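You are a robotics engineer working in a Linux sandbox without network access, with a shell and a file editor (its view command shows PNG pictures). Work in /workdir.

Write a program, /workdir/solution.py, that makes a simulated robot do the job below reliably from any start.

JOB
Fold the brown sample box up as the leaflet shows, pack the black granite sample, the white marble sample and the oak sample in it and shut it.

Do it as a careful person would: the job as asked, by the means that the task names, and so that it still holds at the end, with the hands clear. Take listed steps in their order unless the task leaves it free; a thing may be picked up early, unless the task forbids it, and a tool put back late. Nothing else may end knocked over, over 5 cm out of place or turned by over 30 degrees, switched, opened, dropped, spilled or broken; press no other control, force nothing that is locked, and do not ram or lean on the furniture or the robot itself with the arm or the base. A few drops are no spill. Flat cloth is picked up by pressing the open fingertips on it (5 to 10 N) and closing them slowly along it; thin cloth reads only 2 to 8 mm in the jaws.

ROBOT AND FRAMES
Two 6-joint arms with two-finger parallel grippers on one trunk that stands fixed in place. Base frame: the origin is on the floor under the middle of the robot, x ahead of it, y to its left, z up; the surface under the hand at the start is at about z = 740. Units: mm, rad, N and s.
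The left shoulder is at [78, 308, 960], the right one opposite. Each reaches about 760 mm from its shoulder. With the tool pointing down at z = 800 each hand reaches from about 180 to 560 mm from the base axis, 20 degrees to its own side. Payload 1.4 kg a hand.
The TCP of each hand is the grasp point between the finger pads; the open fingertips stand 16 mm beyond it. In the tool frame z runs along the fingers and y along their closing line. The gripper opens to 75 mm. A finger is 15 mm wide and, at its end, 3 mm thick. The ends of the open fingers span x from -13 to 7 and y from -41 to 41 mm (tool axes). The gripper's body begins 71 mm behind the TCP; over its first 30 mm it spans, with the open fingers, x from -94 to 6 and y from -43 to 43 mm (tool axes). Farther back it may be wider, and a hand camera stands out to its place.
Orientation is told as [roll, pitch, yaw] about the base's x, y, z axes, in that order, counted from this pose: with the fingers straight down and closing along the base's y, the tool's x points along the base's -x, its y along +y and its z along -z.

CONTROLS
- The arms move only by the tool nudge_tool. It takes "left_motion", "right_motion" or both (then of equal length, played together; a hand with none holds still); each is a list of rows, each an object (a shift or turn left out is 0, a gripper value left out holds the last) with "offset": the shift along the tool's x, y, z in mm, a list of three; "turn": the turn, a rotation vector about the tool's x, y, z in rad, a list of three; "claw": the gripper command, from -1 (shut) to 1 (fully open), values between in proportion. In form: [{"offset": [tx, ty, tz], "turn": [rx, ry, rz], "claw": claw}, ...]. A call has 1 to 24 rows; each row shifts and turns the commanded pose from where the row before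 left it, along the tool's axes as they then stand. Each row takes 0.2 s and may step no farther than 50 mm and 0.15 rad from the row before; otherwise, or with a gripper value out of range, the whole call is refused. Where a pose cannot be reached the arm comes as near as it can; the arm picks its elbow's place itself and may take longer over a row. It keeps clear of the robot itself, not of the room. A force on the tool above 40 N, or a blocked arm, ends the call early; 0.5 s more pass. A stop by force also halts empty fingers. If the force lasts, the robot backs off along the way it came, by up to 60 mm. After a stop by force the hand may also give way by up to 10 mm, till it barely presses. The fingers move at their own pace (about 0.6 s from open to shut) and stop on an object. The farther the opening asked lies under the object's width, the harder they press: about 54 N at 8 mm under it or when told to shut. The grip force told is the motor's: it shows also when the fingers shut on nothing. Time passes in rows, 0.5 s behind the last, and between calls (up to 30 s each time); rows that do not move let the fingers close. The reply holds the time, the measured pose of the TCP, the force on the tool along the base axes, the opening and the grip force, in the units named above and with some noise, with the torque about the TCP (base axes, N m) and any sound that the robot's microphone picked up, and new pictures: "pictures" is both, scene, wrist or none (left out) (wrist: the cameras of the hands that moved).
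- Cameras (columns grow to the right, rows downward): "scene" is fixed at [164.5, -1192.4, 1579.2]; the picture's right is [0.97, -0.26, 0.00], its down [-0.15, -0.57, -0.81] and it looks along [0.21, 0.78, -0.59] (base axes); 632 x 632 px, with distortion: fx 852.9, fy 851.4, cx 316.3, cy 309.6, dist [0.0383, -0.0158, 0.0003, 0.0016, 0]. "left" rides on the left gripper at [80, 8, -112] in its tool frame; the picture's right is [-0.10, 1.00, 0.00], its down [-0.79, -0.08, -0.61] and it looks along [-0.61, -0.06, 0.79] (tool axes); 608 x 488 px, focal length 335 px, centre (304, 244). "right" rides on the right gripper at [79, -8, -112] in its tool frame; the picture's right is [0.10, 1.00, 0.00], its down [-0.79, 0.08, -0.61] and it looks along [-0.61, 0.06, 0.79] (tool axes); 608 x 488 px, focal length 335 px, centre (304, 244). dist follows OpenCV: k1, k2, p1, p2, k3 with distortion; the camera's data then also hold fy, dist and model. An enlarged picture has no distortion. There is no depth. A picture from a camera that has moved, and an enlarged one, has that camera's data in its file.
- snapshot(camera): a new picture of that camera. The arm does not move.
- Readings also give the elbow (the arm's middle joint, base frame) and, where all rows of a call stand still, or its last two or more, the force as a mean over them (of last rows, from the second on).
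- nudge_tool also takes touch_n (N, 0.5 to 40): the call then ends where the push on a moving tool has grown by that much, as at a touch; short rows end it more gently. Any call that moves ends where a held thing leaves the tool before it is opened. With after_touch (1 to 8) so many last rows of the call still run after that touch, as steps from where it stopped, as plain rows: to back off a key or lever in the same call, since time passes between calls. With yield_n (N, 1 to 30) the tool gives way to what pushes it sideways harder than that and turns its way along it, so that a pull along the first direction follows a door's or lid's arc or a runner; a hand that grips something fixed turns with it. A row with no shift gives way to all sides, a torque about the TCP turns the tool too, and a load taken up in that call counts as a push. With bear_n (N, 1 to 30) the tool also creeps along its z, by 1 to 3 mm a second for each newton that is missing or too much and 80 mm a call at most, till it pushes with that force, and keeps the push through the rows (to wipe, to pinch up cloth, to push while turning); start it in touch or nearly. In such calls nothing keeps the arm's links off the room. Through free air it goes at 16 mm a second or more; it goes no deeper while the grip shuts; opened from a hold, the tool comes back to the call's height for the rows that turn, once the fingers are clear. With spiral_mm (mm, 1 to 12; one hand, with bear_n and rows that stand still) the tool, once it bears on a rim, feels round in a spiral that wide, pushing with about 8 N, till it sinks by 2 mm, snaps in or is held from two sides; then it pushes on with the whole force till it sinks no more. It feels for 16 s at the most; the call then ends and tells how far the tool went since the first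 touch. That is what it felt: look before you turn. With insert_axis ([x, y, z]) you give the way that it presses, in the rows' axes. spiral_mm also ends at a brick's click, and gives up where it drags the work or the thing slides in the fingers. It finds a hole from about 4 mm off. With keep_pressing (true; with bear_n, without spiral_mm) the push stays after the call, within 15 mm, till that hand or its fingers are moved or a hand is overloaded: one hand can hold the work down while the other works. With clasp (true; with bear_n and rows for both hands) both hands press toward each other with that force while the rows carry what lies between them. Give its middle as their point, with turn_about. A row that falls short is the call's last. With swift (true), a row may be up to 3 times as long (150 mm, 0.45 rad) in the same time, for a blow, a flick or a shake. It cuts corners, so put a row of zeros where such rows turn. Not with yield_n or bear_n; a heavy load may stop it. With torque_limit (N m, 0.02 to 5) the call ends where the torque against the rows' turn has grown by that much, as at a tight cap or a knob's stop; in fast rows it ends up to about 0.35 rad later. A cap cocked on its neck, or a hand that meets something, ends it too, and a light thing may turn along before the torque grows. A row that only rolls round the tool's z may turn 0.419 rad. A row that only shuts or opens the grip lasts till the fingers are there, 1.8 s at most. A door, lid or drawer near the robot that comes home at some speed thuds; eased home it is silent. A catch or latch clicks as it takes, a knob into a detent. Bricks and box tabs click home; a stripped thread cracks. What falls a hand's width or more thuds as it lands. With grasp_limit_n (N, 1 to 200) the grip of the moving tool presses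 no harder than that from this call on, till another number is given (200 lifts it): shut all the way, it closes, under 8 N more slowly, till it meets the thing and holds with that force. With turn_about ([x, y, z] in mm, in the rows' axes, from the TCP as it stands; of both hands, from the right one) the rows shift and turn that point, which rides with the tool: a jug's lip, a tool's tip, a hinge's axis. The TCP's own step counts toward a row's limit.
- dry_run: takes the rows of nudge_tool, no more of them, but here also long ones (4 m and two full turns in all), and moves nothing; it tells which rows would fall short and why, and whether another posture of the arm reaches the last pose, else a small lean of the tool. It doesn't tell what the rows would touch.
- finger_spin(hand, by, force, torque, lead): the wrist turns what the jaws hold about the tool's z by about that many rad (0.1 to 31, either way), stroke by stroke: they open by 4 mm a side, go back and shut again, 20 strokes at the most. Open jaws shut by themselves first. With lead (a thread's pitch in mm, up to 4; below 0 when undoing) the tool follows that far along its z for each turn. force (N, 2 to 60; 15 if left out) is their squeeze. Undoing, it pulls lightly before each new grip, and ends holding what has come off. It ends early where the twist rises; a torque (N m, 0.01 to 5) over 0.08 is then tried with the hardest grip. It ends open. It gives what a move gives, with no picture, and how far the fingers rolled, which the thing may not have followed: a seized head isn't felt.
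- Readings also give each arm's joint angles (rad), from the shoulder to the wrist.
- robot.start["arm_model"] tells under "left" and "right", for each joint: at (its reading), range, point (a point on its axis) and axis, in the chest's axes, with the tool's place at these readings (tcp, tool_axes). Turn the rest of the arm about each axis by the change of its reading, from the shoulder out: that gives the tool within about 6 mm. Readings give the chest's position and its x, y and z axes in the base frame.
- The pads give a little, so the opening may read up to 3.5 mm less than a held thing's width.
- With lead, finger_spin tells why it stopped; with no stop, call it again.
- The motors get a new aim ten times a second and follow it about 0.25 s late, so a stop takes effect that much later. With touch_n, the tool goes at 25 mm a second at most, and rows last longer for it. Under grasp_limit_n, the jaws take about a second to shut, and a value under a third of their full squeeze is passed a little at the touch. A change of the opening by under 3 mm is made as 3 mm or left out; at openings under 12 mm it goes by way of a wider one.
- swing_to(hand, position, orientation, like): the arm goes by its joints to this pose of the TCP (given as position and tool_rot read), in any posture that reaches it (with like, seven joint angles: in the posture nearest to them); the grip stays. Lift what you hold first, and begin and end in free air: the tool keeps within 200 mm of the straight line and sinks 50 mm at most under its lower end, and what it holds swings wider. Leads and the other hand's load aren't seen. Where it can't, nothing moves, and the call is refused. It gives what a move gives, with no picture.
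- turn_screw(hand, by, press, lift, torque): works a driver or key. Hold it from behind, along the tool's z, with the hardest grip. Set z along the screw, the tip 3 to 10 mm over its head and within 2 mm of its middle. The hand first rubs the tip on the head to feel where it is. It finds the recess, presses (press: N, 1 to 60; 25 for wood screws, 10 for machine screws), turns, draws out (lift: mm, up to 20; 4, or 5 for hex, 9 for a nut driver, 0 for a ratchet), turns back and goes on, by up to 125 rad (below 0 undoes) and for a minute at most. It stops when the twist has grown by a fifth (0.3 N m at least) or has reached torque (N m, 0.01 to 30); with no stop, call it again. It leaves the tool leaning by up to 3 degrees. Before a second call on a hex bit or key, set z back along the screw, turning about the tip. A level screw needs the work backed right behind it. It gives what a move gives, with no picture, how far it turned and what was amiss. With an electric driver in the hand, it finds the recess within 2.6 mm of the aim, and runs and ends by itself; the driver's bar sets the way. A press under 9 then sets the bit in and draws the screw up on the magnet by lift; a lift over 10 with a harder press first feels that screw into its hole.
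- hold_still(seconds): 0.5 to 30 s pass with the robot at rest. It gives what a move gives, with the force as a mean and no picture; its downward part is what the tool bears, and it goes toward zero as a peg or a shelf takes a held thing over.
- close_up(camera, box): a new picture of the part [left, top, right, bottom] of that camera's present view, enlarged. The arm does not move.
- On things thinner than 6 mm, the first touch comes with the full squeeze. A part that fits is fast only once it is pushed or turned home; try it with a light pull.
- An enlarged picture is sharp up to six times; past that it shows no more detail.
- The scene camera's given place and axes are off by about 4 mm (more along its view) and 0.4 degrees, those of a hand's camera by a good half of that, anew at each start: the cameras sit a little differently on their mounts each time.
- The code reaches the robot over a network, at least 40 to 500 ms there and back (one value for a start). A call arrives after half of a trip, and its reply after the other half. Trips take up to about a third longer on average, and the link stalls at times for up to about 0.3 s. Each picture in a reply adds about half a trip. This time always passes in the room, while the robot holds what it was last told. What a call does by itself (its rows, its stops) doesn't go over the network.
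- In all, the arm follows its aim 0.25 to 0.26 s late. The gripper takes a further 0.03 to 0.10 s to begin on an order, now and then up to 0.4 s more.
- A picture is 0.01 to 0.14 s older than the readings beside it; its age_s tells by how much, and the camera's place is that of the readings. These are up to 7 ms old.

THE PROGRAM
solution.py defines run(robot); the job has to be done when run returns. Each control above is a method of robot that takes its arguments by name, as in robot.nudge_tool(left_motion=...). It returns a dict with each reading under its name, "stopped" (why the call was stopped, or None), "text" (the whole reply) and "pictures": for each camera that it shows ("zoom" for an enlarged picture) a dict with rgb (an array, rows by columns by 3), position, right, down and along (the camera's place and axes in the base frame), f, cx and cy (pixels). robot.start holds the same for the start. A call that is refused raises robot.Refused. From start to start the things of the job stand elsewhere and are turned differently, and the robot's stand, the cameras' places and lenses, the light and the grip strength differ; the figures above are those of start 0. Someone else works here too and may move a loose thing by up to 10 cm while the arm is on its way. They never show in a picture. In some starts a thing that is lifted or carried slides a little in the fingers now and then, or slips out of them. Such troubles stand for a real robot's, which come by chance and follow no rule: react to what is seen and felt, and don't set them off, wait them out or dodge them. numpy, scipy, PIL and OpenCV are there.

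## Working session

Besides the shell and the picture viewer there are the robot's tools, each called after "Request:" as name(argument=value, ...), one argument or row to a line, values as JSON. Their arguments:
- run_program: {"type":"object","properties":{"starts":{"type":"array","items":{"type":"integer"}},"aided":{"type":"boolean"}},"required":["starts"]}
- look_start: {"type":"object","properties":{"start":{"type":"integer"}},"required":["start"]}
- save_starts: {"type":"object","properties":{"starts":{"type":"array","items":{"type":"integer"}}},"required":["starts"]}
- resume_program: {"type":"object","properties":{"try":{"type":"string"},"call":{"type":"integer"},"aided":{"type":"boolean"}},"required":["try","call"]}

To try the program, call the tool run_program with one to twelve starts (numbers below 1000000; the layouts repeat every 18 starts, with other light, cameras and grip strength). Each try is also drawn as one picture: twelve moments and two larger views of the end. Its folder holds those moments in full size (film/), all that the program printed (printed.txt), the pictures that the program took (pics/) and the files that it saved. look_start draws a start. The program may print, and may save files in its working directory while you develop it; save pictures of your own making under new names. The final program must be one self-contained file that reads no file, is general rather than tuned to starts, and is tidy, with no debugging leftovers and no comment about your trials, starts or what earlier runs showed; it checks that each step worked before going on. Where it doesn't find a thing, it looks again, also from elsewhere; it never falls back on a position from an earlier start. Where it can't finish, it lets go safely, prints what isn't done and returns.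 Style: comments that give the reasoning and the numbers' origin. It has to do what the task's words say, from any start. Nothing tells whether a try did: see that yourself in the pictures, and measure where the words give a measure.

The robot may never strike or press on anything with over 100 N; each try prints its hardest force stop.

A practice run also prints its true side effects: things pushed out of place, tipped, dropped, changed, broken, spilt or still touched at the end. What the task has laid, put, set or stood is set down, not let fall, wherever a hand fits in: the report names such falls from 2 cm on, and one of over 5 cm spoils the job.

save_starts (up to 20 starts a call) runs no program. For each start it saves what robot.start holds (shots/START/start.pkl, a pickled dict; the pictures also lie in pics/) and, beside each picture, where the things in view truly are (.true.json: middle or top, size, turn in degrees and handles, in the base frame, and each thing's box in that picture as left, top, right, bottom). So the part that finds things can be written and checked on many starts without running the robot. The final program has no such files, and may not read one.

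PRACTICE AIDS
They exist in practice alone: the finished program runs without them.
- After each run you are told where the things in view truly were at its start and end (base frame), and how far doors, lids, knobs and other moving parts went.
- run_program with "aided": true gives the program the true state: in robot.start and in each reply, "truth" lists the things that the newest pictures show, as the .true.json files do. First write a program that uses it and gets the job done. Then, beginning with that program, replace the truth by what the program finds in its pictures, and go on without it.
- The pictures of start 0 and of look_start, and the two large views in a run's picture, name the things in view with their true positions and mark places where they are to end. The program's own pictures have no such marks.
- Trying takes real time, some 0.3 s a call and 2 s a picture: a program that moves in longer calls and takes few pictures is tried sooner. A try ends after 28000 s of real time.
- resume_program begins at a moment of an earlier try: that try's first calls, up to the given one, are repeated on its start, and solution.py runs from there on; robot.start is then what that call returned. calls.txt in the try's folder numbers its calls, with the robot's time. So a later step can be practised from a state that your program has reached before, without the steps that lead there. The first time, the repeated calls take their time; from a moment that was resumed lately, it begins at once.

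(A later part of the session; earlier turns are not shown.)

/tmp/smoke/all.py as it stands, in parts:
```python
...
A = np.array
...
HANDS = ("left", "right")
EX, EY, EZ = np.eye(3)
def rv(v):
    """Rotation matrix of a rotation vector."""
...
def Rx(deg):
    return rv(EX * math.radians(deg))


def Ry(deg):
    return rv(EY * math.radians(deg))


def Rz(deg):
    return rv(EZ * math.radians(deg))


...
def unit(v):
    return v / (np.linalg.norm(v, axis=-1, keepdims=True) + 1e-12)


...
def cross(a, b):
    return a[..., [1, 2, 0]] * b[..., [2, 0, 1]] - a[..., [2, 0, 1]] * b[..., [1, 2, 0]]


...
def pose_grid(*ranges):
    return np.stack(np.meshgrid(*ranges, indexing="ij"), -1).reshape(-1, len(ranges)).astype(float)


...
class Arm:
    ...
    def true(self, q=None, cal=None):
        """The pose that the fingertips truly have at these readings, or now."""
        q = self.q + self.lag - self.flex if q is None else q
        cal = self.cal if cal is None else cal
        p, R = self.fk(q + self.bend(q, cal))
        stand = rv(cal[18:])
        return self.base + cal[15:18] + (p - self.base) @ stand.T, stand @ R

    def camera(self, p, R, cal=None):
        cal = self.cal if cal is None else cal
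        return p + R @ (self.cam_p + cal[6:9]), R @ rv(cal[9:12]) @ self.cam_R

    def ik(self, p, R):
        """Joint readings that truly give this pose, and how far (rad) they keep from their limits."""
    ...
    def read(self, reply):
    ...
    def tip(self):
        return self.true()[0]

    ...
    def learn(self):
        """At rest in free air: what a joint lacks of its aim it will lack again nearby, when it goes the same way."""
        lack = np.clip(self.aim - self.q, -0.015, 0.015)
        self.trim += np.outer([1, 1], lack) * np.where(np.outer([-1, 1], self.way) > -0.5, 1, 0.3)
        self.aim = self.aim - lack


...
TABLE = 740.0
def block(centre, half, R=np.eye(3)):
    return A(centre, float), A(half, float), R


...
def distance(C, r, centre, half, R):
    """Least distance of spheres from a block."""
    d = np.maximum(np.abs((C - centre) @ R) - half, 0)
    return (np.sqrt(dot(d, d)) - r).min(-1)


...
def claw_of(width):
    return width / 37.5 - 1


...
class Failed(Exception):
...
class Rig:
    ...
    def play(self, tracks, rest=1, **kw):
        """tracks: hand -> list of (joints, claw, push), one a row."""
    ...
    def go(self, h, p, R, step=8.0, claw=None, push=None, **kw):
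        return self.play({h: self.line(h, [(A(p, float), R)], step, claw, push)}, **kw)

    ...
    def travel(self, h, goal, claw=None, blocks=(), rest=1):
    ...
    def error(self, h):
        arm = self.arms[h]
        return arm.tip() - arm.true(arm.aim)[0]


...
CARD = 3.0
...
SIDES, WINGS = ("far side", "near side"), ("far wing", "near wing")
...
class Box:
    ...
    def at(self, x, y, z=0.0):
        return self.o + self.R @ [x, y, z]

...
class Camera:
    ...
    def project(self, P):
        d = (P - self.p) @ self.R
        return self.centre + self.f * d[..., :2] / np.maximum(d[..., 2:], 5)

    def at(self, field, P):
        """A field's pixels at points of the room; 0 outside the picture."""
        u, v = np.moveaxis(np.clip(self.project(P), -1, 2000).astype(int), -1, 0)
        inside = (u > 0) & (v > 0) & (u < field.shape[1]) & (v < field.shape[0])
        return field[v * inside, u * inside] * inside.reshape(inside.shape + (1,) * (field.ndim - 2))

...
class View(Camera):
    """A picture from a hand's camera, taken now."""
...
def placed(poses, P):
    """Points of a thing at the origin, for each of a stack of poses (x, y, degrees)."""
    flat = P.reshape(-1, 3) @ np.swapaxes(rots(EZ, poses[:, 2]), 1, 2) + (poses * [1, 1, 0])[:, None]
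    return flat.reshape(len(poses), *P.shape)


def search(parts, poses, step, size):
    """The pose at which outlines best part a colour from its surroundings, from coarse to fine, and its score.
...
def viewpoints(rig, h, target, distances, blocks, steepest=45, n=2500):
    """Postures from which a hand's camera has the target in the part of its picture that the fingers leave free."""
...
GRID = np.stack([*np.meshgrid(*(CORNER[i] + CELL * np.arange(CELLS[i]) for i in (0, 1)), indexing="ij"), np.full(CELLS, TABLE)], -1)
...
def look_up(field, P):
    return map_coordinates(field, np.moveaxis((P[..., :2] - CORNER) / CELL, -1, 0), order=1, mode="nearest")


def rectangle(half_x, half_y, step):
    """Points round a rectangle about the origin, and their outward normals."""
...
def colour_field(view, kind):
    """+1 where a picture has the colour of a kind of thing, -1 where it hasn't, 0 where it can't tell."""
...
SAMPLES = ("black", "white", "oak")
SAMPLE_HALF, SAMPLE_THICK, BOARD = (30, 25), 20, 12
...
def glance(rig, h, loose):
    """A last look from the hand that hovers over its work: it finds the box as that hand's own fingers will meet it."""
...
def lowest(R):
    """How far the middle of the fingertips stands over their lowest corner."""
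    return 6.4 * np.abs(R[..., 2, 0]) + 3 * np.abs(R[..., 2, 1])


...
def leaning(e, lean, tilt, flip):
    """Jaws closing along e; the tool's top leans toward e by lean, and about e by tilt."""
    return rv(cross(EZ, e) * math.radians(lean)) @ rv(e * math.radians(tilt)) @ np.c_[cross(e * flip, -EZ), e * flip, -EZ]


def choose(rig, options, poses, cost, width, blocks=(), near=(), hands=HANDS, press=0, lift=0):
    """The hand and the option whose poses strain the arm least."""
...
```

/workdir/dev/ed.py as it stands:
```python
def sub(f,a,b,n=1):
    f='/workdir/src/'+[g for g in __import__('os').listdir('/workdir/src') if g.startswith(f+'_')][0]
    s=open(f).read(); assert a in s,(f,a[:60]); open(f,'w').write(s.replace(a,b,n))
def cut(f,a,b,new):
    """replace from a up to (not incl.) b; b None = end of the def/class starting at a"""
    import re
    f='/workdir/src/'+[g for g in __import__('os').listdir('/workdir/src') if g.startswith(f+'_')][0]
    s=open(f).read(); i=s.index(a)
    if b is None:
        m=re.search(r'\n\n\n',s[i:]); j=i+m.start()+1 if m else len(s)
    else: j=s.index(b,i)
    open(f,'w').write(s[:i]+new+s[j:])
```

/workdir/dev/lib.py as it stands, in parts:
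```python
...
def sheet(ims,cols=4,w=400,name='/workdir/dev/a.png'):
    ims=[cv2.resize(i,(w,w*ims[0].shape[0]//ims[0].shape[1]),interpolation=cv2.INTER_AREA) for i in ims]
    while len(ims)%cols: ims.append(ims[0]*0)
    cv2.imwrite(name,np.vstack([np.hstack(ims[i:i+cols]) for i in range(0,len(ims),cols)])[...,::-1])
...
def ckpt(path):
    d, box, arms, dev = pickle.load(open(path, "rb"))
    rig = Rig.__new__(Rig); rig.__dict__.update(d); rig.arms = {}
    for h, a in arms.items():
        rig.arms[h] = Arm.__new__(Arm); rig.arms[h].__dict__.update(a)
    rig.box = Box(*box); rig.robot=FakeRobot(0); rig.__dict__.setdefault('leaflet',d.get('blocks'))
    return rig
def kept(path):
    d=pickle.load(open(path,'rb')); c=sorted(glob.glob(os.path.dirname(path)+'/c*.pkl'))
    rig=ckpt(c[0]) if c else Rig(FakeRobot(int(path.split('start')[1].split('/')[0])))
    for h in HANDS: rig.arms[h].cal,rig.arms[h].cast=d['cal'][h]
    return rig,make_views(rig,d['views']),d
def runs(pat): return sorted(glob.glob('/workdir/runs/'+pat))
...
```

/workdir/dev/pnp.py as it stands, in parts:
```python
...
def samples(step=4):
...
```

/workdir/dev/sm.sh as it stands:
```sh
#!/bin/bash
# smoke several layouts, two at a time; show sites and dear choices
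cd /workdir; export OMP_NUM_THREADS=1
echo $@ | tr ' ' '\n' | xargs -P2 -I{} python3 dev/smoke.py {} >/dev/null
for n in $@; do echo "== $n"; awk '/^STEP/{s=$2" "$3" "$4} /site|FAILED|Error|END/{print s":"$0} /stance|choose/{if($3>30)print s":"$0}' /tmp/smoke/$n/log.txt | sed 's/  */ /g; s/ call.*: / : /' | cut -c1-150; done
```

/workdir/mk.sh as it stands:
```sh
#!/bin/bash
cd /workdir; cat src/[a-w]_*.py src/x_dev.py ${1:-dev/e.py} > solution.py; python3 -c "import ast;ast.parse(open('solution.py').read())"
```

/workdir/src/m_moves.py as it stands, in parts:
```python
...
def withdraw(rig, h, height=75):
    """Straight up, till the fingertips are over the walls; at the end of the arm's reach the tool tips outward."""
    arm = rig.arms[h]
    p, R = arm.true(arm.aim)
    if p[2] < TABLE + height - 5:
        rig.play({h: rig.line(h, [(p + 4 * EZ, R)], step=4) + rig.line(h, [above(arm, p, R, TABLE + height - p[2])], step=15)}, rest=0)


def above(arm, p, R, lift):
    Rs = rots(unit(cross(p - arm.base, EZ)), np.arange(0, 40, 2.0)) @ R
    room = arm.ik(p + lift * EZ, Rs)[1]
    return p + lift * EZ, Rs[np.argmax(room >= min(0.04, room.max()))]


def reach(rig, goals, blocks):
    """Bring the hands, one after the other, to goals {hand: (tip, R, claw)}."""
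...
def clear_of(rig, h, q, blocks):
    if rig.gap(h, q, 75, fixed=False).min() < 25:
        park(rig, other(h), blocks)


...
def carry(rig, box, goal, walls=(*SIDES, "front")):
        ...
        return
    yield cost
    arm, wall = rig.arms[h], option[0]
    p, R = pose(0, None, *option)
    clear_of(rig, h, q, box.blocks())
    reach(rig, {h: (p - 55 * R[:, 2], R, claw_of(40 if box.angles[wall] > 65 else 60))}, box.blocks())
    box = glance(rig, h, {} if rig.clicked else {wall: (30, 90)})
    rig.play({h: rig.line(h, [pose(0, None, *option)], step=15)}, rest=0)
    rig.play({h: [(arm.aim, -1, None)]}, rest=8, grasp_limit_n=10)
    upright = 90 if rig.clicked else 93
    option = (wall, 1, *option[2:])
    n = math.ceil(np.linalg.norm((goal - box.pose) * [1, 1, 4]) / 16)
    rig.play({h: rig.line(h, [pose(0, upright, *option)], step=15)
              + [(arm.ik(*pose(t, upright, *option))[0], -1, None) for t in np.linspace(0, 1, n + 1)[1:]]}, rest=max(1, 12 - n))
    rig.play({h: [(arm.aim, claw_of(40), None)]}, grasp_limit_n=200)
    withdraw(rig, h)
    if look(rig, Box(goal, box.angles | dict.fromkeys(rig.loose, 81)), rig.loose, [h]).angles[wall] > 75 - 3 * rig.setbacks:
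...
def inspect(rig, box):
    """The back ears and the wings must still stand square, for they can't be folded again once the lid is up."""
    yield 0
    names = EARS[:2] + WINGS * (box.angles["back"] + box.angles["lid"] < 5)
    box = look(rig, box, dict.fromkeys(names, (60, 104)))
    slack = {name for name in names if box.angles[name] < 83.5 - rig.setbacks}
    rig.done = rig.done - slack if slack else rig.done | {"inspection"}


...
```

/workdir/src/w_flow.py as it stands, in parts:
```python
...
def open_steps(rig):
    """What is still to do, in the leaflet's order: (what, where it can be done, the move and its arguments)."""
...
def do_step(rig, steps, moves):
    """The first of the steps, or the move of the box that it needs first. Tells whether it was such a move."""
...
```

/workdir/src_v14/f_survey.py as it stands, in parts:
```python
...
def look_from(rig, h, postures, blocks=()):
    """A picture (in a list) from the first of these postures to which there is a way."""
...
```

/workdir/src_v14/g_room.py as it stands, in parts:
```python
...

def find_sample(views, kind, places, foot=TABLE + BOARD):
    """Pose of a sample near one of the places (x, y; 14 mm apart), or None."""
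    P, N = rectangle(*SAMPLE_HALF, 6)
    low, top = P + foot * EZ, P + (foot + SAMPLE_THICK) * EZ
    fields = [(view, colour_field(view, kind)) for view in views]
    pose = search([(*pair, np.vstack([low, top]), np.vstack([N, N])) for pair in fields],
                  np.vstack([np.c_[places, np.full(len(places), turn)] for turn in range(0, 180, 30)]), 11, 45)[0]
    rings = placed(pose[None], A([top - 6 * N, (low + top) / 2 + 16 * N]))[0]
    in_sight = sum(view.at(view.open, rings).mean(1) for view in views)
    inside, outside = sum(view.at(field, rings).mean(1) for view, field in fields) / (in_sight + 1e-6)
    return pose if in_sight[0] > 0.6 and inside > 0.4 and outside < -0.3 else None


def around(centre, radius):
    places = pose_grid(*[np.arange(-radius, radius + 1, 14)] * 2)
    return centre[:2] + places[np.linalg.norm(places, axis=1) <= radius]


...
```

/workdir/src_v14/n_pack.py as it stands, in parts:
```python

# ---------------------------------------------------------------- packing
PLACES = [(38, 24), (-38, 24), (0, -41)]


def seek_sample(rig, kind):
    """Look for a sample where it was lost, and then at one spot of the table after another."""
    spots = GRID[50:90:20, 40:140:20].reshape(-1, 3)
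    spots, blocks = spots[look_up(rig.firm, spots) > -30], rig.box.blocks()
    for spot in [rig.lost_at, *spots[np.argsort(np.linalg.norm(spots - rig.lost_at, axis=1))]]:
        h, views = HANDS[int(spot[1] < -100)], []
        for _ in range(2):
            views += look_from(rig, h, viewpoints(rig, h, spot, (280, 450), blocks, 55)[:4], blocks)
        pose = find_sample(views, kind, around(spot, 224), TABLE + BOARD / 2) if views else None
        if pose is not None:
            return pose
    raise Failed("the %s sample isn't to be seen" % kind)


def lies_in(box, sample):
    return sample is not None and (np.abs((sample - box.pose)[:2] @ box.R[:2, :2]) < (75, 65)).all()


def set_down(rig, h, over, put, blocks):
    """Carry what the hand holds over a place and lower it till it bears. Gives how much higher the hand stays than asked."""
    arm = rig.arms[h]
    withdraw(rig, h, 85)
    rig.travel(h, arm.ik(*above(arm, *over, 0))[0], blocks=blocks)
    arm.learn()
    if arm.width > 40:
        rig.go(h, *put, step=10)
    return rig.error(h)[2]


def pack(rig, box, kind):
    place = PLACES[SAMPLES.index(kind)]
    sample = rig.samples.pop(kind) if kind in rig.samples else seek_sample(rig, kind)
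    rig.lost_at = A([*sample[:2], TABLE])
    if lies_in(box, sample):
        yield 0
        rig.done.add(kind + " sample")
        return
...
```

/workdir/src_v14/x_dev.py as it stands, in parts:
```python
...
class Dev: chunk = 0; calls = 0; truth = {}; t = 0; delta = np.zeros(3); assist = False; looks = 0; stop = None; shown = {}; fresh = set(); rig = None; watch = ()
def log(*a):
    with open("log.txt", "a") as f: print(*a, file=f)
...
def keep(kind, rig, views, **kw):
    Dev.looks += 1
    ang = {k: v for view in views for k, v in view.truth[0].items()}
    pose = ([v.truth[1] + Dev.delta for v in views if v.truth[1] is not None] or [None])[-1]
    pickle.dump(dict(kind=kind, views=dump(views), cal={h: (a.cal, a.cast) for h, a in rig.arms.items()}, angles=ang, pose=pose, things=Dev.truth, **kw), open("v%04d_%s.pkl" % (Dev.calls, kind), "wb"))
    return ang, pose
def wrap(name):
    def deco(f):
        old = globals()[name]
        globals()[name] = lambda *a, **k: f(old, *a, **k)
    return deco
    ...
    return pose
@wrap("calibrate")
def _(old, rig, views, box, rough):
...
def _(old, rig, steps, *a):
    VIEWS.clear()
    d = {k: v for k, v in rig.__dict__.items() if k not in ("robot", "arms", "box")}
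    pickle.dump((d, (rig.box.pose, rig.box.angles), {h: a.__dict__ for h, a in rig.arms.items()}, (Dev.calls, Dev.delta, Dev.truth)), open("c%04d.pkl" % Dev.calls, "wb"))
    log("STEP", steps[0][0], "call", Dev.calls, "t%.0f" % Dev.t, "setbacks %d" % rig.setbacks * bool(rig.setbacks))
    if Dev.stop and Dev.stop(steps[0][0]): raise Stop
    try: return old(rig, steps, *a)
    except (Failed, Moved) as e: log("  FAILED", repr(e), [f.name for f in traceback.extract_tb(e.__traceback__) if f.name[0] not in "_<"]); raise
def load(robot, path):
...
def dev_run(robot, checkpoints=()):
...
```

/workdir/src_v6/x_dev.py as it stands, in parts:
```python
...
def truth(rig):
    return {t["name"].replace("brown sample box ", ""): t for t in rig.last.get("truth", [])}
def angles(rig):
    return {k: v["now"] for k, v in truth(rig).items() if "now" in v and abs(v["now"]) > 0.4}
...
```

```bash
cd /workdir && cat > /tmp/p.py <<'EOF'
exec(open('/workdir/dev/ed.py').read())
sub('g','''def around(centre, radius):''','''SAMPLE_CORNERS = pose_grid((-1, 1), (-1, 1), (-1, 1)) * [*SAMPLE_HALF, SAMPLE_THICK / 2]


def find_fallen(rig, views, kind, near):
    """Middle and axes of a sample that may lie any way up within 220 mm of a spot, or None. It is fitted to its silhouettes."""
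    fields = [colour_field(view, kind) for view in views]
    # Walls may hide a part of it, so another colour within the silhouette counts less than its own.
    gains = [np.maximum(field, -0.4).astype(np.float32) for field in fields]

    def covered(images, middle, R, grow=0):
        """The sum of each image over the silhouette, and the silhouette's area, in square mm."""
        sums = np.zeros((len(views), 2))
        for view, image, out in zip(views, images, sums):
            corners = view.project(middle + (SAMPLE_CORNERS + grow * np.sign(SAMPLE_CORNERS)) @ R.T).astype(np.int32)
            (u0, v0), (u1, v1) = np.maximum(0, [corners.min(0), corners.max(0) + 1])
            part = image[v0:v1, u0:u1]
            if part.size:
                mask = cv2.fillConvexPoly(np.zeros(part.shape, np.uint8), cv2.convexHull(corners - [u0, v0]), 1) > 0
                out += A([part[mask].sum(), mask.sum()]) * ((middle - view.p) @ view.R[:, 2] / view.f) ** 2
        return sums.T

    def climb(middle, R):
        best = covered(gains, middle, R)[0].sum()
        for step in np.geomspace(10, 0.7, 500):
            R1 = rv(rig.rng.normal(0, step / 30, 3)) @ R
            middle1 = np.maximum(middle + rig.rng.normal(0, step / 2, 3), [-np.inf, -np.inf, TABLE - 2 + (SAMPLE_CORNERS @ R1[2]).max()])
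            score = covered(gains, middle1, R1)[0].sum()
            if score > best:
                best, middle, R = score, middle1, R1
        return best, middle, R
    turns = [np.eye(3), Rx(45), Rx(-45), Ry(45), Ry(-45), Rx(90), Ry(90)]
    fits = []
    for height in (10, 30):
        x, y, turn = level_sample(list(zip(views, fields)), around(near, 224), TABLE + height - SAMPLE_THICK / 2)
        fits += [climb(A([x, y, TABLE + height]), Rz(turn) @ R) for R in turns]
    score, middle, R = max(fits, key=lambda fit: fit[0])
    (own, area), (all_round, wider) = (covered([field > 0 for field in fields], middle, R, grow) for grow in (0, 12))
    return (middle, R) if (own > 0.4 * area).sum() > 1 and (all_round - own).sum() < 0.25 * (wider - area).sum() else None


def around(centre, radius):''')
cut('g','def find_sample(',None,'''def level_sample(fields, places, foot):
    """The pose of a level sample that best fits pairs of a view and its colour field, near one of the places (x, y; 14 mm apart)."""
    P, N = rectangle(*SAMPLE_HALF, 6)
    edges = np.vstack([P + foot * EZ, P + (foot + SAMPLE_THICK) * EZ])
    return search([(*pair, edges, np.vstack([N, N])) for pair in fields],
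                  np.vstack([np.c_[places, np.full(len(places), turn)] for turn in range(0, 180, 30)]), 11, 45)[0]


def find_sample(views, kind, places, foot=TABLE + BOARD):
    """Pose of a level sample near one of the places, or None."""
    P, N = rectangle(*SAMPLE_HALF, 6)
    low, top = P + foot * EZ, P + (foot + SAMPLE_THICK) * EZ
    fields = [(view, colour_field(view, kind)) for view in views]
    pose = level_sample(fields, places, foot)
    rings = placed(pose[None], A([top - 6 * N, (low + top) / 2 + 16 * N]))[0]
    in_sight = sum(view.at(view.open, rings).mean(1) for view in views)
    inside, outside = sum(view.at(field, rings).mean(1) for view, field in fields) / (in_sight + 1e-6)
    return pose if in_sight[0] > 0.6 and inside > 0.4 and outside < -0.3 else None
''')
open('/workdir/src/n_pack.py','w').write('''

# ---------------------------------------------------------------- packing
PLACES = dict(zip(SAMPLES, [(38, 24), (-38, 24), (0, -41)]))


def seek_sample(rig, kind):
    """Look for a sample where it was lost, then in the box, and then at one spot of the table after another."""
    blocks = rig.box.blocks()

    def views_of(spot, n):
        h, views = HANDS[int(spot[1] < -150)], []
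        for _ in range(n):
            q = viewpoints(rig, h, spot, (250, 450), blocks, 60)
            eyes = rig.arms[h].camera(*rig.arms[h].true(q))[0]
            apart = np.min([np.full(len(q), 180)] + [np.linalg.norm(eyes - view.p, axis=1) for view in views], axis=0)
            views += look_from(rig, h, q[np.argsort(-apart, kind="stable")[:4]], blocks)
        return views
    spots = GRID[50:90:20, 40:140:20].reshape(-1, 3)
    spots = spots[look_up(rig.firm, spots) > -30]
    for spot in [rig.lost_at, rig.box.o, *spots[np.argsort(np.linalg.norm(spots - rig.lost_at, axis=1))]]:
        views = views_of(spot, 3)
        found = views and find_fallen(rig, views, kind, spot)
        if found:
            return find_fallen(rig, views + views_of(found[0], 1), kind, found[0]) or found
    raise Failed("the %s sample isn't to be seen" % kind)


def lying(pose):
    """Middle and axes of a level sample. It is taken to lie on the table: the fingers feel the board if it is there."""
    return A([*pose[:2], TABLE + SAMPLE_THICK / 2]), Rz(pose[2])


def lies_in(box, middle, R):
    """Within the walls and under the lid, give or take the 4 mm to which a sample's place is known."""
    corners = (middle + SAMPLE_CORNERS @ R.T - box.o) @ box.R
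    return (np.abs(corners - [0, -5, 0]) < (90, 79, 50)).all()


def set_down(rig, h, over, put, blocks):
    """Carry what the hand holds over a place and lower it till it bears. Gives how much higher the hand stays than asked."""
    arm = rig.arms[h]
    withdraw(rig, h, over[0][2] - TABLE + 5)
    rig.travel(h, arm.ik(*above(arm, *over, 0))[0], blocks=blocks)
    arm.learn()
    if arm.width > 40:
        rig.go(h, *put, step=10)
    return rig.error(h)[2]


def pack(rig, box, kind):
    pose = rig.samples.pop(kind, None)
    middle, axes = seek_sample(rig, kind) if pose is None else lying(pose)
    rig.lost_at = middle
    if rig.setbacks > 3 and lies_in(box, middle, axes):
        yield 0
        rig.done.add(kind + " sample")
        return
    others = ([box.at(*PLACES[other], CARD + 10) for other in SAMPLES if other + " sample" in rig.done], [box.R] * 3)
    in_the_way = (box.blocks() + [block(p, SAMPLE_CORNERS.max(0), R) for p, R in zip(*others)]
                  + [block(p + BOARD * EZ, SAMPLE_CORNERS.max(0), R) for p, R in map(lying, rig.samples.values())])

    def closing(across):
        """The level line along which the jaws close, and by how much the sample is tipped about it."""
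        e, normal = unit(axes[:, 1 - across] * [1, 1, 0]), axes[:, 2] * math.copysign(1, axes[2, 2])
        return e, math.degrees(math.atan2(cross(EZ, normal) @ e, normal[2]))

    def poses(across, tilt, tilt_down, flip, end):
        e, tipped = closing(across)
        R, R1 = leaning(e, 0, tilt, flip), leaning(end * box.R[:, 1 - across], 0, tilt_down, flip)
        p, high = middle + (lowest(R) - 7) * EZ, 80 + 0.3 * abs(tipped + tilt_down - tilt)
        return [(p + 85 * EZ, R), (p, R), (box.at(*PLACES[kind], high), R1), (box.at(*PLACES[kind], 1 + lowest(R1)), R1)]

    def own_cost(across, tilt, tilt_down, flip, end):
        e, tipped = closing(across)
        fingers = middle + pose_grid((-34 - 5 * across, 34 + 5 * across), (-6, 0, 6), (0, 20)) @ [e, cross(EZ, e), EZ]
        room = min(distance(fingers, 0, *part) for part in in_the_way)
        return (25 * across + 0.5 * max(abs(tilt), abs(tilt_down)) + abs(tipped + tilt_down - tilt)
                + 150 * max(0, abs(axes[2, 1 - across]) - 0.15) + 12 * max(0, 4 - room))
    options = [(across, tilt * flip, tilt_down * flip, flip, end) for across in (0, 1) for flip in (1, -1) for end in (1, -1)
               for tilt in range(-40, 31, 10) for tilt_down in (range(-40, 31, 10) if pose is None else [tilt])]
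    cost, h, option, q = choose(rig, options, poses, own_cost, 60, near=box.blocks())
    yield cost - own_cost(*option)
    arm, span = rig.arms[h], 75 if pose is not None or option[0] else 65 + 10 * (rig.setbacks % 2 == 0)
    clear_of(rig, h, q, box.blocks())
    reach(rig, {h: (*poses(*option)[0], claw_of(span))}, box.blocks())
    if pose is not None:
        seen = find_sample([View(rig, h)], kind, around(pose, 112))
        if seen is None:
            raise Moved
        seen[2] -= 180 * round((seen[2] - pose[2]) / 180)
        if np.linalg.norm(seen - pose) > 20:
            rig.samples[kind] = seen
            raise Moved
        middle, axes = lying(seen)
    high, take, over, put = poses(*option)
    rig.go(h, take[0] + (38 if pose is not None else 55) * EZ, take[1], step=15)
    arm.learn()
    rig.go(h, *take, step=6)
    rig.go(h, take[0] + (rig.error(h)[2] + 4) * EZ, take[1])
    if arm.tip()[2] > take[0][2] + 23:
        raise Failed("the fingers don't get down beside the %s sample" % kind)
    rig.play({h: [(arm.aim, claw_of(38), None)]}, rest=3, grasp_limit_n=200)
    if not 44 < arm.width < 64:
        raise Failed("the %s sample isn't in the jaws" % kind)
    rig.lost_at = (take[0] + put[0]) / 2
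    inside = set_down(rig, h, over, put, box.blocks()) < over[0][2] - TABLE - 57
    if not inside:
        set_down(rig, h, high, take, box.blocks())
    if arm.width < 40:
        raise Failed("the %s sample has slipped out" % kind)
    rig.lost_at = arm.tip()
    rig.play({h: [(arm.aim, claw_of(arm.width + 10), None)]})
    withdraw(rig, h, 110)
    if not inside:
        raise Failed("the %s sample doesn't go down into the box" % kind)
    seen = find_sample([View(rig, h)], kind, around(put[0], 28), TABLE + CARD)
    if seen is not None and lies_in(box, *lying(seen)):
        rig.done.add(kind + " sample")
    glance(rig, h, {})
''')
EOF
python3 /tmp/p.py; sed -n '/^def park/,/^def colour_cast/p' src/f_survey.py | head -80; grep -h -A4 "^  sample" runs/07[67]*/log.txt | grep "w4[89].. g" | awk '{print $3}' | sed 's/.*,//;s/)//' | sort -n | awk '{a[NR]=$1} END{print NR,a[1],a[int(NR/2)],a[NR-3],a[NR-2],a[NR-1],a[NR]}'
```

```text
def park(rig, h, blocks):
    withdraw(rig, h)
    rig.travel(h, rest_pose(rig, h), blocks=blocks, rest=0)


def move_to(rig, h, q, claw, blocks, rest=1, stay=False):
    """Take an arm to a posture; the other arm makes room first if it is in the way, unless it is to stay."""
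    withdraw(rig, h)
    if not stay and rig.gap(h, np.linspace(rig.arms[h].aim, q, 9)[2:], 75, fixed=False).min() < 15:
        if np.abs(rig.arms[other(h)].aim - rest_pose(rig, other(h))).max() > 0.1:
            park(rig, other(h), blocks)
    rig.travel(h, q, claw, blocks, rest)


def look_from(rig, h, postures, blocks=()):
    """A picture (in a list) from the first of these postures to which there is a way."""
    for q in postures:
        try:
            move_to(rig, h, q, 1.0, blocks, rest=2)
        except Failed:
            continue
        return [View(rig, h)]
    return []


def high_views(rig, h, aside):
    arm, views = rig.arms[h], []
    for inward, pitch in ((0, 0), (45, 0), (40, 28), (0, 28)):
        turn = Rz(-arm.side * (inward + aside) - 8 * (h == "right"))
        q, room = arm.ik(arm.base + turn @ [255 + pitch, 0, 0] + np.arange(30, -60, -5)[:, None] * EZ, turn @ Ry(-pitch) @ DOWN)
        views += look_from(rig, h, [q[np.argmax(room > 0.05)]])
    return views


def close_views(rig, h, box, taken):
    """Pictures of the blank from postures that differ as much as they can from one another."""
    views = []
    beyond = [block([footprint(box)[:, 0].max() + 510, 0, TABLE], [500, 2000, 270])]
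    for y in (60, -40, -200, 60, -120, 0):
        q = viewpoints(rig, h, box.at(0, y), (230, 340), beyond)
        if len(q):
            apart = np.linalg.norm((q[:, None] - A([view.q for view in taken + views])) * [1, 1, 1, 1, 1.5, 0.6], axis=2).min(1)
            views += look_from(rig, h, q[np.argsort(-apart)[len(q) // 10:][:3]], beyond)
    return views


def colour_cast(views):
45 11.8 13.9 17.4 17.8 18.4 18.9
```

```bash
cd /workdir && python3 - <<'EOF'
exec(open('/workdir/dev/ed.py').read())
sub('n','(arm.aim, claw_of(38), None)','(arm.aim, -1, None)')
sub('x','''@wrap("calibrate")''','''@wrap("find_fallen")
def _(old, rig, views, kind, near):
    t0 = time.process_time(); r = old(rig, views, kind, near)
    t = [t for n, t in Dev.truth.items() if n.startswith(kind)]
    keep("fallen", rig, views, sample=kind, near=near)
    log("  fallen", kind, r and ((r[0] - rig.box.o) @ rig.box.R, r[0] - [*Dev.delta[:2], 0], np.degrees(np.arcsin(np.abs(r[1][2, :2])))), t and (t[0]["centre"], t[0].get("tilt")), "cpu%.1f" % (time.process_time() - t0))
    return r
Dev.drop = None
@wrap("set_down")
def _(old, rig, h, over, put, blocks):
    if Dev.drop and sum(" sample" in d for d in rig.done) == Dev.drop[0]:
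        arm, y = rig.arms[h], Dev.drop[1]; Dev.drop = None
        withdraw(rig, h, 85)
        q = np.linspace(arm.aim, arm.ik(*above(arm, *over, 0))[0], 100)
        rig.travel(h, q[np.argmin(np.abs((arm.true(q)[0] - rig.box.o) @ rig.box.R[:, 1] - y))], blocks=blocks)
        log("  FAKE DROP", y)
        rig.play({h: [(arm.aim, claw_of(58), None)]}); rig.play({h: [(arm.aim, -1, None)]}, rest=3)
    return old(rig, h, over, put, blocks)
@wrap("calibrate")''')
EOF
cat > dev/fallen.py <<'EOF'
exec(open('/workdir/dev/lib.py').read())
ims=[]
for f in runs(sys.argv[1]):
    rig,views,d=kept(f)
    if len(views)<2: continue
    kind=d['sample']; t=[t for n,t in d['things'].items() if n.startswith(kind)][0]
    near=d['near'] if 'near' in d else A([*d['args'][0].mean(0),740])
    t0=time.time(); r=find_fallen(rig,views,kind,near)
    print(f[14:],kind,len(views),r and (r[0],np.degrees(np.arcsin(np.abs(r[1][2,:2])))),t['centre'],t.get('tilt'),'%.1fs'%(time.time()-t0))
    for v in views:
        im=v.rgb.copy(); im[colour_field(v,kind)>0]//=A([1,2,1],np.uint8)
        if r: cv2.polylines(im,[cv2.convexHull(v.project(r[0]+SAMPLE_CORNERS@r[1].T).astype(np.int32))],True,(0,255,0),2)
        ims.append(im)
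sheet(ims[:12],4,340)
EOF
python3 dev/fallen.py '07[37]*/v*_sample.pkl'
```

```text
073_start53/v0575_sample.pkl oak 2 (array([496. , 261.6, 749.1]), array([0.2, 1.8])) [482.0, 267.0, 762.0] 0 0.6s
077_start73/v0557_sample.pkl black 2 (array([400.8,  25.1, 758.8]), array([ 0.3, 28.4])) [390.0, 35.0, 753.0] 0 0.6s
077_start77/v0854_sample.pkl black 2 (array([402. , 118.8, 749. ]), array([0.1, 2.3])) [408.0, 113.0, 762.0] 0 0.7s
077_start77/v0911_sample.pkl oak 2 (array([531.3, 109.3, 751.5]), array([0.2, 6.7])) [539.0, 95.0, 758.0] 17 0.6s
077_start77/v0920_sample.pkl oak 2 (array([531. , 105.7, 755.5]), array([14.8,  0.2])) [539.0, 95.0, 758.0] 17 0.6s
077_start77/v0929_sample.pkl oak 2 None [539.0, 95.0, 758.0] 17 0.6s
077_start77/v0935_sample.pkl oak 2 (array([527.3, 105.2, 756.9]), array([16.5,  1.6])) [539.0, 95.0, 758.0] 17 0.6s
077_start77/v0945_sample.pkl oak 2 (array([529.7, 105.5, 756.3]), array([16.8,  0.1])) [539.0, 95.0, 758.0] 17 0.6s
077_start77/v0954_sample.pkl oak 2 (array([530.7, 108.2, 749.7]), array([3.1, 0.3])) [539.0, 95.0, 758.0] 17 0.7s
077_start77/v0960_sample.pkl oak 2 (array([526.9, 107.6, 759.2]), array([23.4,  0.1])) [539.0, 95.0, 758.0] 17 0.6s
077_start77/v0966_sample.pkl oak 2 None [539.0, 95.0, 758.0] 17 0.6s
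077_start77/v0973_sample.pkl oak 2 (array([532.5, 107.1, 755.6]), array([13.2,  2.3])) [539.0, 95.0, 758.0] 17 0.6s
077_start81/v0625_sample.pkl black 2 (array([301.2, 150.7, 752.4]), array([6.9, 0.3])) [313.0, 155.0, 762.0] 0 0.7s
```

View /workdir/dev/a.png

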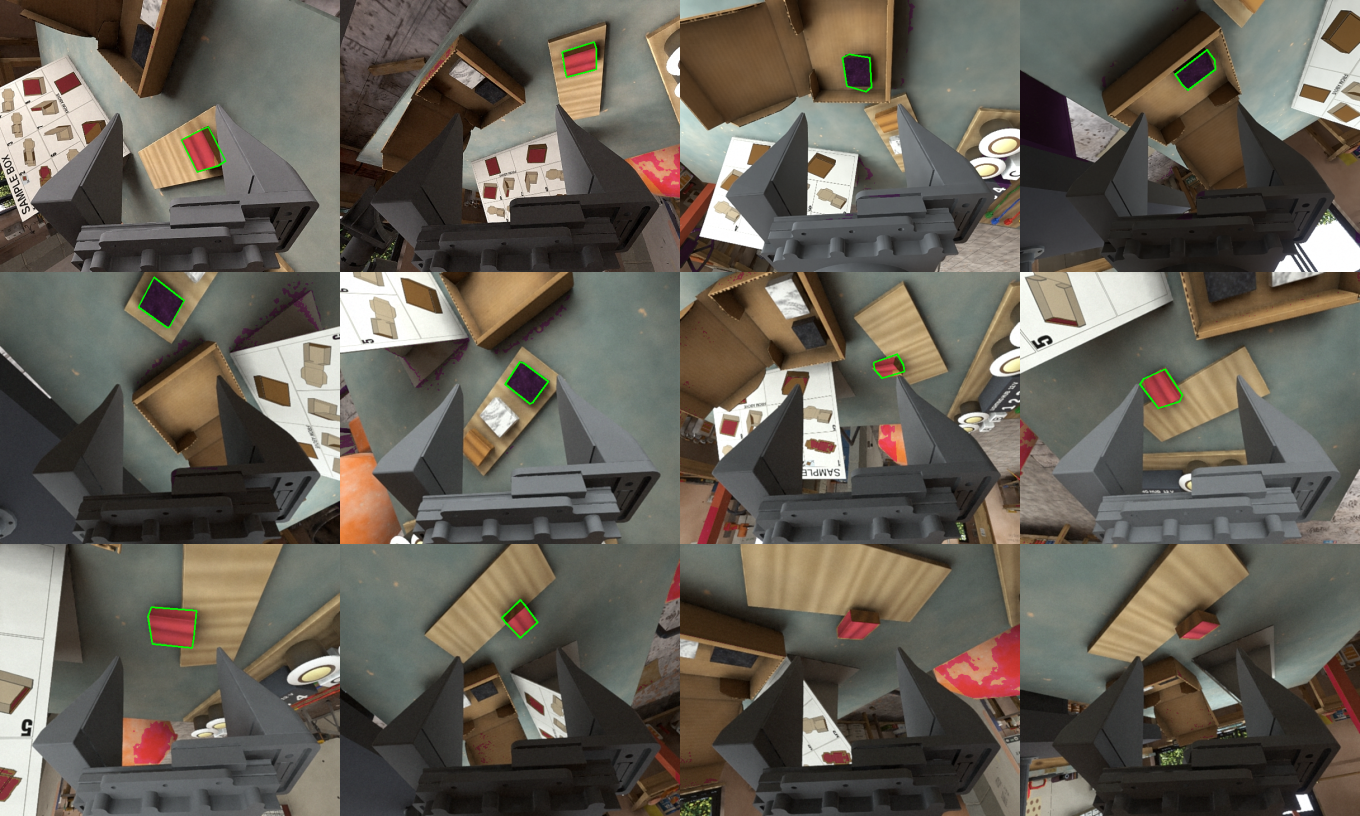

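```bash
cd /workdir && grep -h -A22 "^def viewpoints" src/*.py
```

```text
def viewpoints(rig, h, target, distances, blocks, steepest=45, n=2500):
    """Postures from which a hand's camera has the target in the part of its picture that the fingers leave free."""
    arm, rng = rig.arms[h], rig.rng
    ray = A([-sind(20), 0, cosd(20)])
    R = rots(EZ, rng.uniform(0, 360, n)) @ rots(EY, steepest * rng.uniform(0, 1, n) ** 0.5) @ rots(EZ, rng.uniform(0, 360, n)) @ DOWN @ Ry(20)
    eye = target - rng.uniform(*distances, (n, 1)) * (R @ ray)
    tip = eye - R @ arm.cam_p
    q, room = arm.ik(tip, R)
    q = q[(room > 0.1) & (tip[:, 2] > TABLE + 70) & (q[:, 1] > -0.43) & (q[:, 2] < 2.35)]
    return q[rig.gap(h, q, 75, (), [block([0, 0, TABLE], [2000, 2000, 30]), *blocks]) > 25]
```

```bash
cd /workdir && python3 - <<'EOF'
exec(open('/workdir/dev/ed.py').read())
sub('g','''    fields = [colour_field(view, kind) for view in views]
    # Walls''','''    fields = [colour_field(view, kind) for view in views]
    for view, field in zip(views, fields):
        for centre, half, R in rig.leaflet:
            # The leaflet's drawings have all three colours. Only what is ahead of the camera can be projected.
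            face = centre + pose_grid(np.linspace(-1, 1, 12), np.linspace(-1, 1, 12), [1]) * half @ R.T
            face = face[(face - view.p) @ view.R[:, 2] > 30]
            if len(face):
                cv2.fillConvexPoly(field, cv2.convexHull(view.project(face).astype(np.int32)), 0)
    # Walls''')
sub('g','''    def climb(middle, R):
        best = covered(gains, middle, R)[0].sum()
''','''    def climb(middle, R):
        best = -math.inf
''')
sub('g','''            score = covered(gains, middle1, R1)[0].sum()
''','''            score = covered(gains, middle1, R1)[0].mean() - 200 * np.linalg.norm(R1[2, :2])
''')
sub('g','''    (own, area), (all_round, wider) = (covered([field > 0 for field in fields], middle, R, grow) for grow in (0, 12))
    return (middle, R) if (own > 0.4 * area).sum() > 1 and (all_round - own).sum() < 0.25 * (wider - area).sum() else None
''','''    (own, area), (all_round, wider) = (covered([field > 0 for field in fields], middle, R, grow) for grow in (0, 12))
    return (middle, R) if (own > 0.3 * area).sum() > 1 and all_round.sum() < 1.5 * own.sum() else None
''')
sub('n','(250, 450), blocks, 60)','(250, 450), blocks, 50)')
EOF
python3 dev/fallen.py '07[37]*/v*_sample.pkl' | cut -c1-150
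cat > dev/e.py <<'EOF'
def run(robot):
    global PATIENCE
    PATIENCE = 7
    Dev.stop = lambda what: Dev.t > 2000
    rng = np.random.default_rng(int(robot.start["pictures"]["left"]["rgb"].sum()))
    Dev.drop = rng.integers(3), rng.uniform(20, 125)
    dev_run(robot)
EOF
./mk.sh; time dev/sm.sh 5 10
```

```text
073_start53/v0575_sample.pkl oak 2 (array([495.6, 261.5, 749. ]), array([0.1, 0.1])) [482.0, 267.0, 762.0] 0 0.7s
077_start73/v0557_sample.pkl black 2 (array([402.1,  22.8, 757.8]), array([ 0.5, 24.8])) [390.0, 35.0, 753.0] 0 0.7s
077_start77/v0854_sample.pkl black 2 (array([401.5, 118.5, 748.9]), array([0.1, 0.1])) [408.0, 113.0, 762.0] 0 0.7s
077_start77/v0911_sample.pkl oak 2 (array([532.6, 110.3, 749. ]), array([0. , 2.1])) [539.0, 95.0, 758.0] 17 0.6s
077_start77/v0920_sample.pkl oak 2 (array([531.6, 106.9, 754.2]), array([11.2,  1.4])) [539.0, 95.0, 758.0] 17 0.6s
077_start77/v0929_sample.pkl oak 2 (array([529.9, 104. , 755.8]), array([15.3,  0.6])) [539.0, 95.0, 758.0] 17 0.7s
077_start77/v0935_sample.pkl oak 2 (array([529.8, 104.1, 752.9]), array([8.7, 1. ])) [539.0, 95.0, 758.0] 17 0.7s
077_start77/v0945_sample.pkl oak 2 (array([528.8, 105. , 755.6]), array([11.6,  2.9])) [539.0, 95.0, 758.0] 17 0.7s
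077_start77/v0954_sample.pkl oak 2 (array([530.7, 108.3, 750. ]), array([3.1, 0.9])) [539.0, 95.0, 758.0] 17 0.7s
077_start77/v0960_sample.pkl oak 2 (array([529.8, 105.7, 756.8]), array([17.8,  0.3])) [539.0, 95.0, 758.0] 17 0.6s
077_start77/v0966_sample.pkl oak 2 None [539.0, 95.0, 758.0] 17 0.6s
077_start77/v0973_sample.pkl oak 2 (array([532.6, 107.7, 755.3]), array([12.6,  2.4])) [539.0, 95.0, 758.0] 17 0.6s
077_start81/v0625_sample.pkl black 2 (array([301.5, 150.3, 752.8]), array([5.1, 4.3])) [313.0, 155.0, 762.0] 0 0.7s
== 5
near side : choose right 35 [-15. 20. 1. -44.]
near side : site [ 288. -105.6 -37.4] [ 358. -145.6 -14.9] [333, 0] [5, 0, 0]
far front ear: stance left 244
far front ear: stance left 230
far front ear: stance left 115
far front ear: stance left 225
far front ear: stance left 209
far front ear: stance left 159
far front ear: stance right 62
far front ear: stance left 149
far front ear: stance left 103
far front ear: stance left 112
far front ear: stance left 113
far front ear: site [ 357. -149.1 -14.7] [ 337. -149.1 -7.2] [5, 24] [0, 0, 0]
far front ear: stance left 110
far front ear: stance left 168
far front ear: stance left 174
far front ear: stance left 125
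far front ear: stance right 242
far front ear: stance left 154
far front ear: site [ 336.6 -150. -7.1] [ 336.6 -150. -7.1] [25, 25] [0, 0, 54]
near front ear: stance left 36
near front ear: site [ 337.4 -149.5 -7. ] [ 357.4 -139.5 -9.5] [24, 4] [0, 0, 65]
front wall : stance left 980
front wall : stance left 55
front wall : stance left 44
front wall : site [ 354.1 -137. -9.6] [ 324.1 -167. 10.4] [65, 6] [0, 0, 0]
front wall : stance left 43
inspection : can't multiply sequence by non-int of type 'numpy.bool'
inspection call 454:END real 49 sim 822 cpu 48
== 10
far back ear: site [ 382.6 -157.1 -3.7] [ 382.6 -147.1 -13.7] [23, 5] [0, 87, 0]
far front ear: stance left 55
far front ear: stance left 59
far front ear: stance left 31
far front ear: stance right 62
far front ear: site [ 383.4 -148.1 -13.5] [ 363.4 -158.1 -13.5] [5, 5] [0, 0, 0]
front wall : stance left 1129
front wall : stance left 129
front wall : stance left 58
front wall : stance left 182
front wall : stance left 83
front wall : stance left 59
front wall : stance left 59
front wall : stance left 99
front wall : stance left 61
front wall : stance left 132
front wall : stance left 95
front wall : stance left 66
front wall : site [ 363.6 -156.2 -12.9] [ 333.6 -146.2 9.6] [80, 5] [0, 0, 0]
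front wall : stance left 57
inspection : can't multiply sequence by non-int of type 'numpy.bool'
inspection call 465:END real 45 sim 876 cpu 45
real	0m49.145s
user	1m31.169s
sys	0m2.472s
```

```bash
cd /workdir && python3 - <<'EOF'
exec(open('/workdir/dev/ed.py').read())
sub('m','''EARS[:2] + WINGS * (box.angles["back"] + box.angles["lid"] < 5)''','''EARS[:2] + (WINGS if box.angles["back"] + box.angles["lid"] < 10 else ())''')
EOF
./mk.sh; dev/sm.sh 7 10 | grep -v "stance"; tail -12 /tmp/smoke/7/log.txt | cut -c1-150
```

```text
== 7
near side : site [ 280.7 -180.8 -43.4] [ 350.7 -220.8 -15.9] [336, 0] [26, 0, 0]
far back ear: site [ 348.6 -225.6 -15.3] [ 348.6 -215.6 -17.8] [32, 21] [0, 116, 0]
far back ear: site [ 347. -215.9 -17.8] [ 347. -215.9 -17.8] [23, 23] [0, 115, 0]
near back ear: site [ 346.9 -215.1 -17.4] [ 356.9 -215.1 -12.4] [23, 20] [0, 0, 101]
near back ear: site [ 357.1 -214.6 -12.4] [ 357.1 -214.6 -12.4] [19, 19] [0, 101, 0]
far front ear: site [ 357.6 -214.6 -12.8] [ 337.6 -214.6 -10.3] [19, 35] [0, 0, 88]
far front ear: site [ 336.9 -215.9 -10.3] [ 326.9 -205.9 -12.8] [37, 33] [0, 83, 0]
near front ear: site [ 327.8 -205.7 -12.8] [ 347.8 -215.7 -12.8] [32, 22] [0, 0, 100]
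near front ear: site [ 347.6 -214.7 -12.7] [ 347.6 -214.7 -12.7] [21, 21] [0, 99, 0]
front wall : site [ 347.6 -214.2 -11.9] [ 307.6 -214.2 8.1] [96, 24] [0, 8, 0]
front wall : site [ 307.8 -213.5 8.2] [ 307.8 -213.5 8.2] [23, 23] [0, 8, 0]
near back ear:END real 125 sim 1107 cpu 125
== 10
far back ear: site [ 382.6 -157.1 -3.7] [ 382.6 -147.1 -13.7] [23, 5] [0, 87, 0]
far front ear: site [ 383.4 -148.1 -13.5] [ 363.4 -158.1 -13.5] [5, 5] [0, 0, 0]
front wall : site [ 363.6 -156.2 -12.9] [ 333.6 -146.2 9.6] [80, 5] [0, 0, 0]
near back ear:END real 125 sim 1074 cpu 124
  look 654 lrr [0.99, 0.99, 0.97] [ 309.3 -213.8    6.9]  | err None  cpu0.5
STEP near back ear call 654 t1107 setbacks 11
    stance right 24
Traceback (most recent call last):
  File "/tmp/smoke/all.py", line 2269, in dev_run
    work(rig)
    ~~~~^^^^^
  File "/tmp/smoke/all.py", line 2079, in work
    raise Failed("%d tries in a row failed" % PATIENCE)
Failed: 12 tries in a row failed

END real 125 sim 1107 cpu 125
```

```bash
cd /workdir && for n in 7 10; do grep -E "^STEP|^  look|FAILED" /tmp/smoke/$n/log.txt | awk '/inspection/{p=1} p' | head -12 | cut -c1-150; done
```

```text
STEP inspection call 521 t942 
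  look 527 rr [0.97, 0.99] [ 307.8 -210.7    7.4] fbe84 nbe72 fw83 nw83 | err None  cpu0.7
STEP near back ear call 527 t951 
  look 541 lrrrrr [0.8, 0.99, 0.99, 0.98, 0.99, 0.99] [ 307.4 -211.     7.5]  | err None  cpu5.9
STEP near back ear call 541 t968 setbacks 1
  look 555 lrrrrr [0.8, 0.99, 0.99, 0.95, 0.98, 0.99] [ 306.6 -211.     7.6]  | err None  cpu5.8
STEP near back ear call 555 t985 setbacks 2
  look 569 lrrrrr [0.8, 0.99, 0.99, 0.88, 0.99, 0.96] [ 307.3 -212.4    7.6]  | err None  cpu6.1
STEP near back ear call 569 t1003 setbacks 3
  look 583 lrrrrr [0.8, 0.98, 0.99, 0.99, 0.99, 0.99] [ 307.3 -213.4    7.6]  | err None  cpu6.3
STEP near back ear call 583 t1021 setbacks 4
  look 597 lrrrrr [0.8, 0.99, 0.92, 0.99, 1.0, 0.95] [ 306.9 -213.8    7.6]  | err None  cpu6.2
STEP inspection call 465 t876 
  look 471 rr [0.99, 0.99] [ 336.7 -145.1    9. ] fbe84 nbe83 fw90 nw83 | err None  cpu0.8
STEP near back ear call 471 t885 
  look 485 lrrrrr [0.8, 0.93, 0.99, 0.99, 0.93, 0.99] [ 336.8 -145.8    9.1]  | err None  cpu6.4
STEP near back ear call 485 t903 setbacks 1
  look 499 lrrrrr [0.8, 0.98, 0.98, 0.98, 0.98, 0.94] [ 337.  -146.5    9.2]  | err None  cpu6.2
STEP near back ear call 499 t920 setbacks 2
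  look 513 lrrrrr [0.8, 0.96, 0.75, 0.78, 1.0, 0.88] [ 337.5 -143.3    9. ]  | err None  cpu5.8
STEP near back ear call 513 t937 setbacks 3
  look 527 lrrrrr [0.8, 0.91, 0.99, 1.0, 0.99, 0.98] [ 338.1 -143.9    9.1]  | err None  cpu6.5
STEP near back ear call 527 t953 setbacks 4
  look 541 lrrrrr [0.8, 0.98, 0.99, 0.98, 0.93, 0.99] [ 338.7 -144.6    9.2]  | err None  cpu6.4
```

```bash
cd /workdir && awk '/^STEP near back ear call 471/{p=1} p' /tmp/smoke/10/log.txt | head -14 | cut -c1-150; sed -n '/^def open_steps/,/^def do_step/p' src/w_flow.py
```

```text
STEP near back ear call 471 t885 
    stance right 24
     475 t890  r(-64,-18,221.3) e(0,0,0) w75.0 g0 F1 
     478 t894  r(-17,32,155.7) e(0,0,0) w75.0 g0 F1 
     481 t898  r(6,19,224.2) e(0,0,0) w75.0 g0 F1 
     484 t902  r(31,-32,136.9) e(0,0,0) w75.0 g0 F1 
  look 485 lrrrrr [0.8, 0.93, 0.99, 0.99, 0.93, 0.99] [ 336.8 -145.8    9.1]  | err None  cpu6.4
STEP near back ear call 485 t903 setbacks 1
    stance right 24
     489 t907  r(9,-65,192.2) e(0,0,0) w75.0 g0 F1 
     492 t911  r(30,-112,173.1) e(0,0,0) w75.0 g0 F1 
     495 t914  r(19,-111,90.3) e(0,-0,0) w75.0 g0 F1 
     498 t919  r(-3,-43,92.8) e(0,0,0) w75.0 g0 F1 
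  look 499 lrrrrr [0.8, 0.98, 0.98, 0.98, 0.98, 0.94] [ 337.  -146.5    9.2]  | err None  cpu6.2
def open_steps(rig):
    """What is still to do, in the leaflet's order: (what, where it can be done, the move and its arguments)."""
    steps = [(side, stroke_job(side), stroke, side, 160, 12, 79) for side in SIDES]
    steps += [(ear, EARS_JOB, fold_ear, ear) for ear in EARS]
    steps += [("upright near side", upright_job("near side"), set_upright, "near side")]
    steps += [("top", stroke_job("top"), stroke, "top", 90, 1, 12.5)]
    steps += [("upright far side", upright_job("far side"), set_upright, "far side")]
    steps = [step for step in steps if "back ear" in step[0]] if rig.clicked else steps + [("front wall", ROLL_JOB, roll_front)]
    steps += [(wing, stroke_job(wing), stroke, wing, 158, 8, 84.5) for wing in WINGS]
    steps += [("flap", stroke_job("flap"), stroke, "flap", 90, 1, 22)]
    steps += [("inspection", anywhere, inspect)]
    steps += [("back wall", lambda *at: LID_JOB(*at) + pack_job()(*at), raise_lid)]
    steps += [(kind + " sample", pack_job(), pack, kind) for kind in SAMPLES]
    steps += [("lid", LID_JOB, shut_lid)]
    done = rig.done | {"upright " + side for side in SIDES if rig.box.angles[side] > 78.5}
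    return [step for step in steps if step[0] not in done]


def do_step(rig, steps, moves):
```

```bash
cd /workdir && python3 - <<'EOF'
exec(open('/workdir/dev/ed.py').read())
sub('x','except (Failed, Moved) as e: log("  FAILED"','except (Failed, Moved, ValueError) as e: log("  FAILED"')
EOF
cat > /tmp/a.py <<'EOF'
exec(open('/workdir/dev/lib.py').read())
rig=ckpt('/tmp/smoke/10/c0471.pkl')
def call(name,**kw):
    for a in rig.arms.values(): a.q=a.aim.copy()
    return dict(stopped=None,text='t:')
rig.call=call
do_step(rig,open_steps(rig),0)
EOF
python3 /tmp/a.py 2>&1 | tail -12
```

```text
    coarse = ranked(pose_grid(range(-180, 181, 20), range(-360, 361, 30), np.arange(-90, 91, 7.5)))[0]
             ~~~~~~^^^^^^^^^^^^^^^^^^^^^^^^^^^^^^^^^^^^^^^^^^^^^^^^^^^^^^^^^^^^^^^^^^^^^^^^^^^^^^^^
  File "/tmp/smoke/all.py", line 1370, in ranked
    cost = cost + weight * np.minimum(each(rig, box.pose + d), limit)
                                      ~~~~^^^^^^^^^^^^^^^^^^^
  File "/tmp/smoke/all.py", line 2032, in <lambda>
    steps += [("back wall", lambda *at: LID_JOB(*at) + pack_job()(*at), raise_lid)]
                                                       ~~~~~~~~~~^^^^^
  File "/tmp/smoke/all.py", line 1303, in cost
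    p = placed(poses, A([[p for p, R in row] for row in table]))
                      ~^^^^^^^^^^^^^^^^^^^^^^^^^^^^^^^^^^^^^^^^
ValueError: setting an array element with a sequence. The requested array has an inhomogeneous shape after 2 dimensions. The detected shape was (4, 3) + inhomogeneous part.
```

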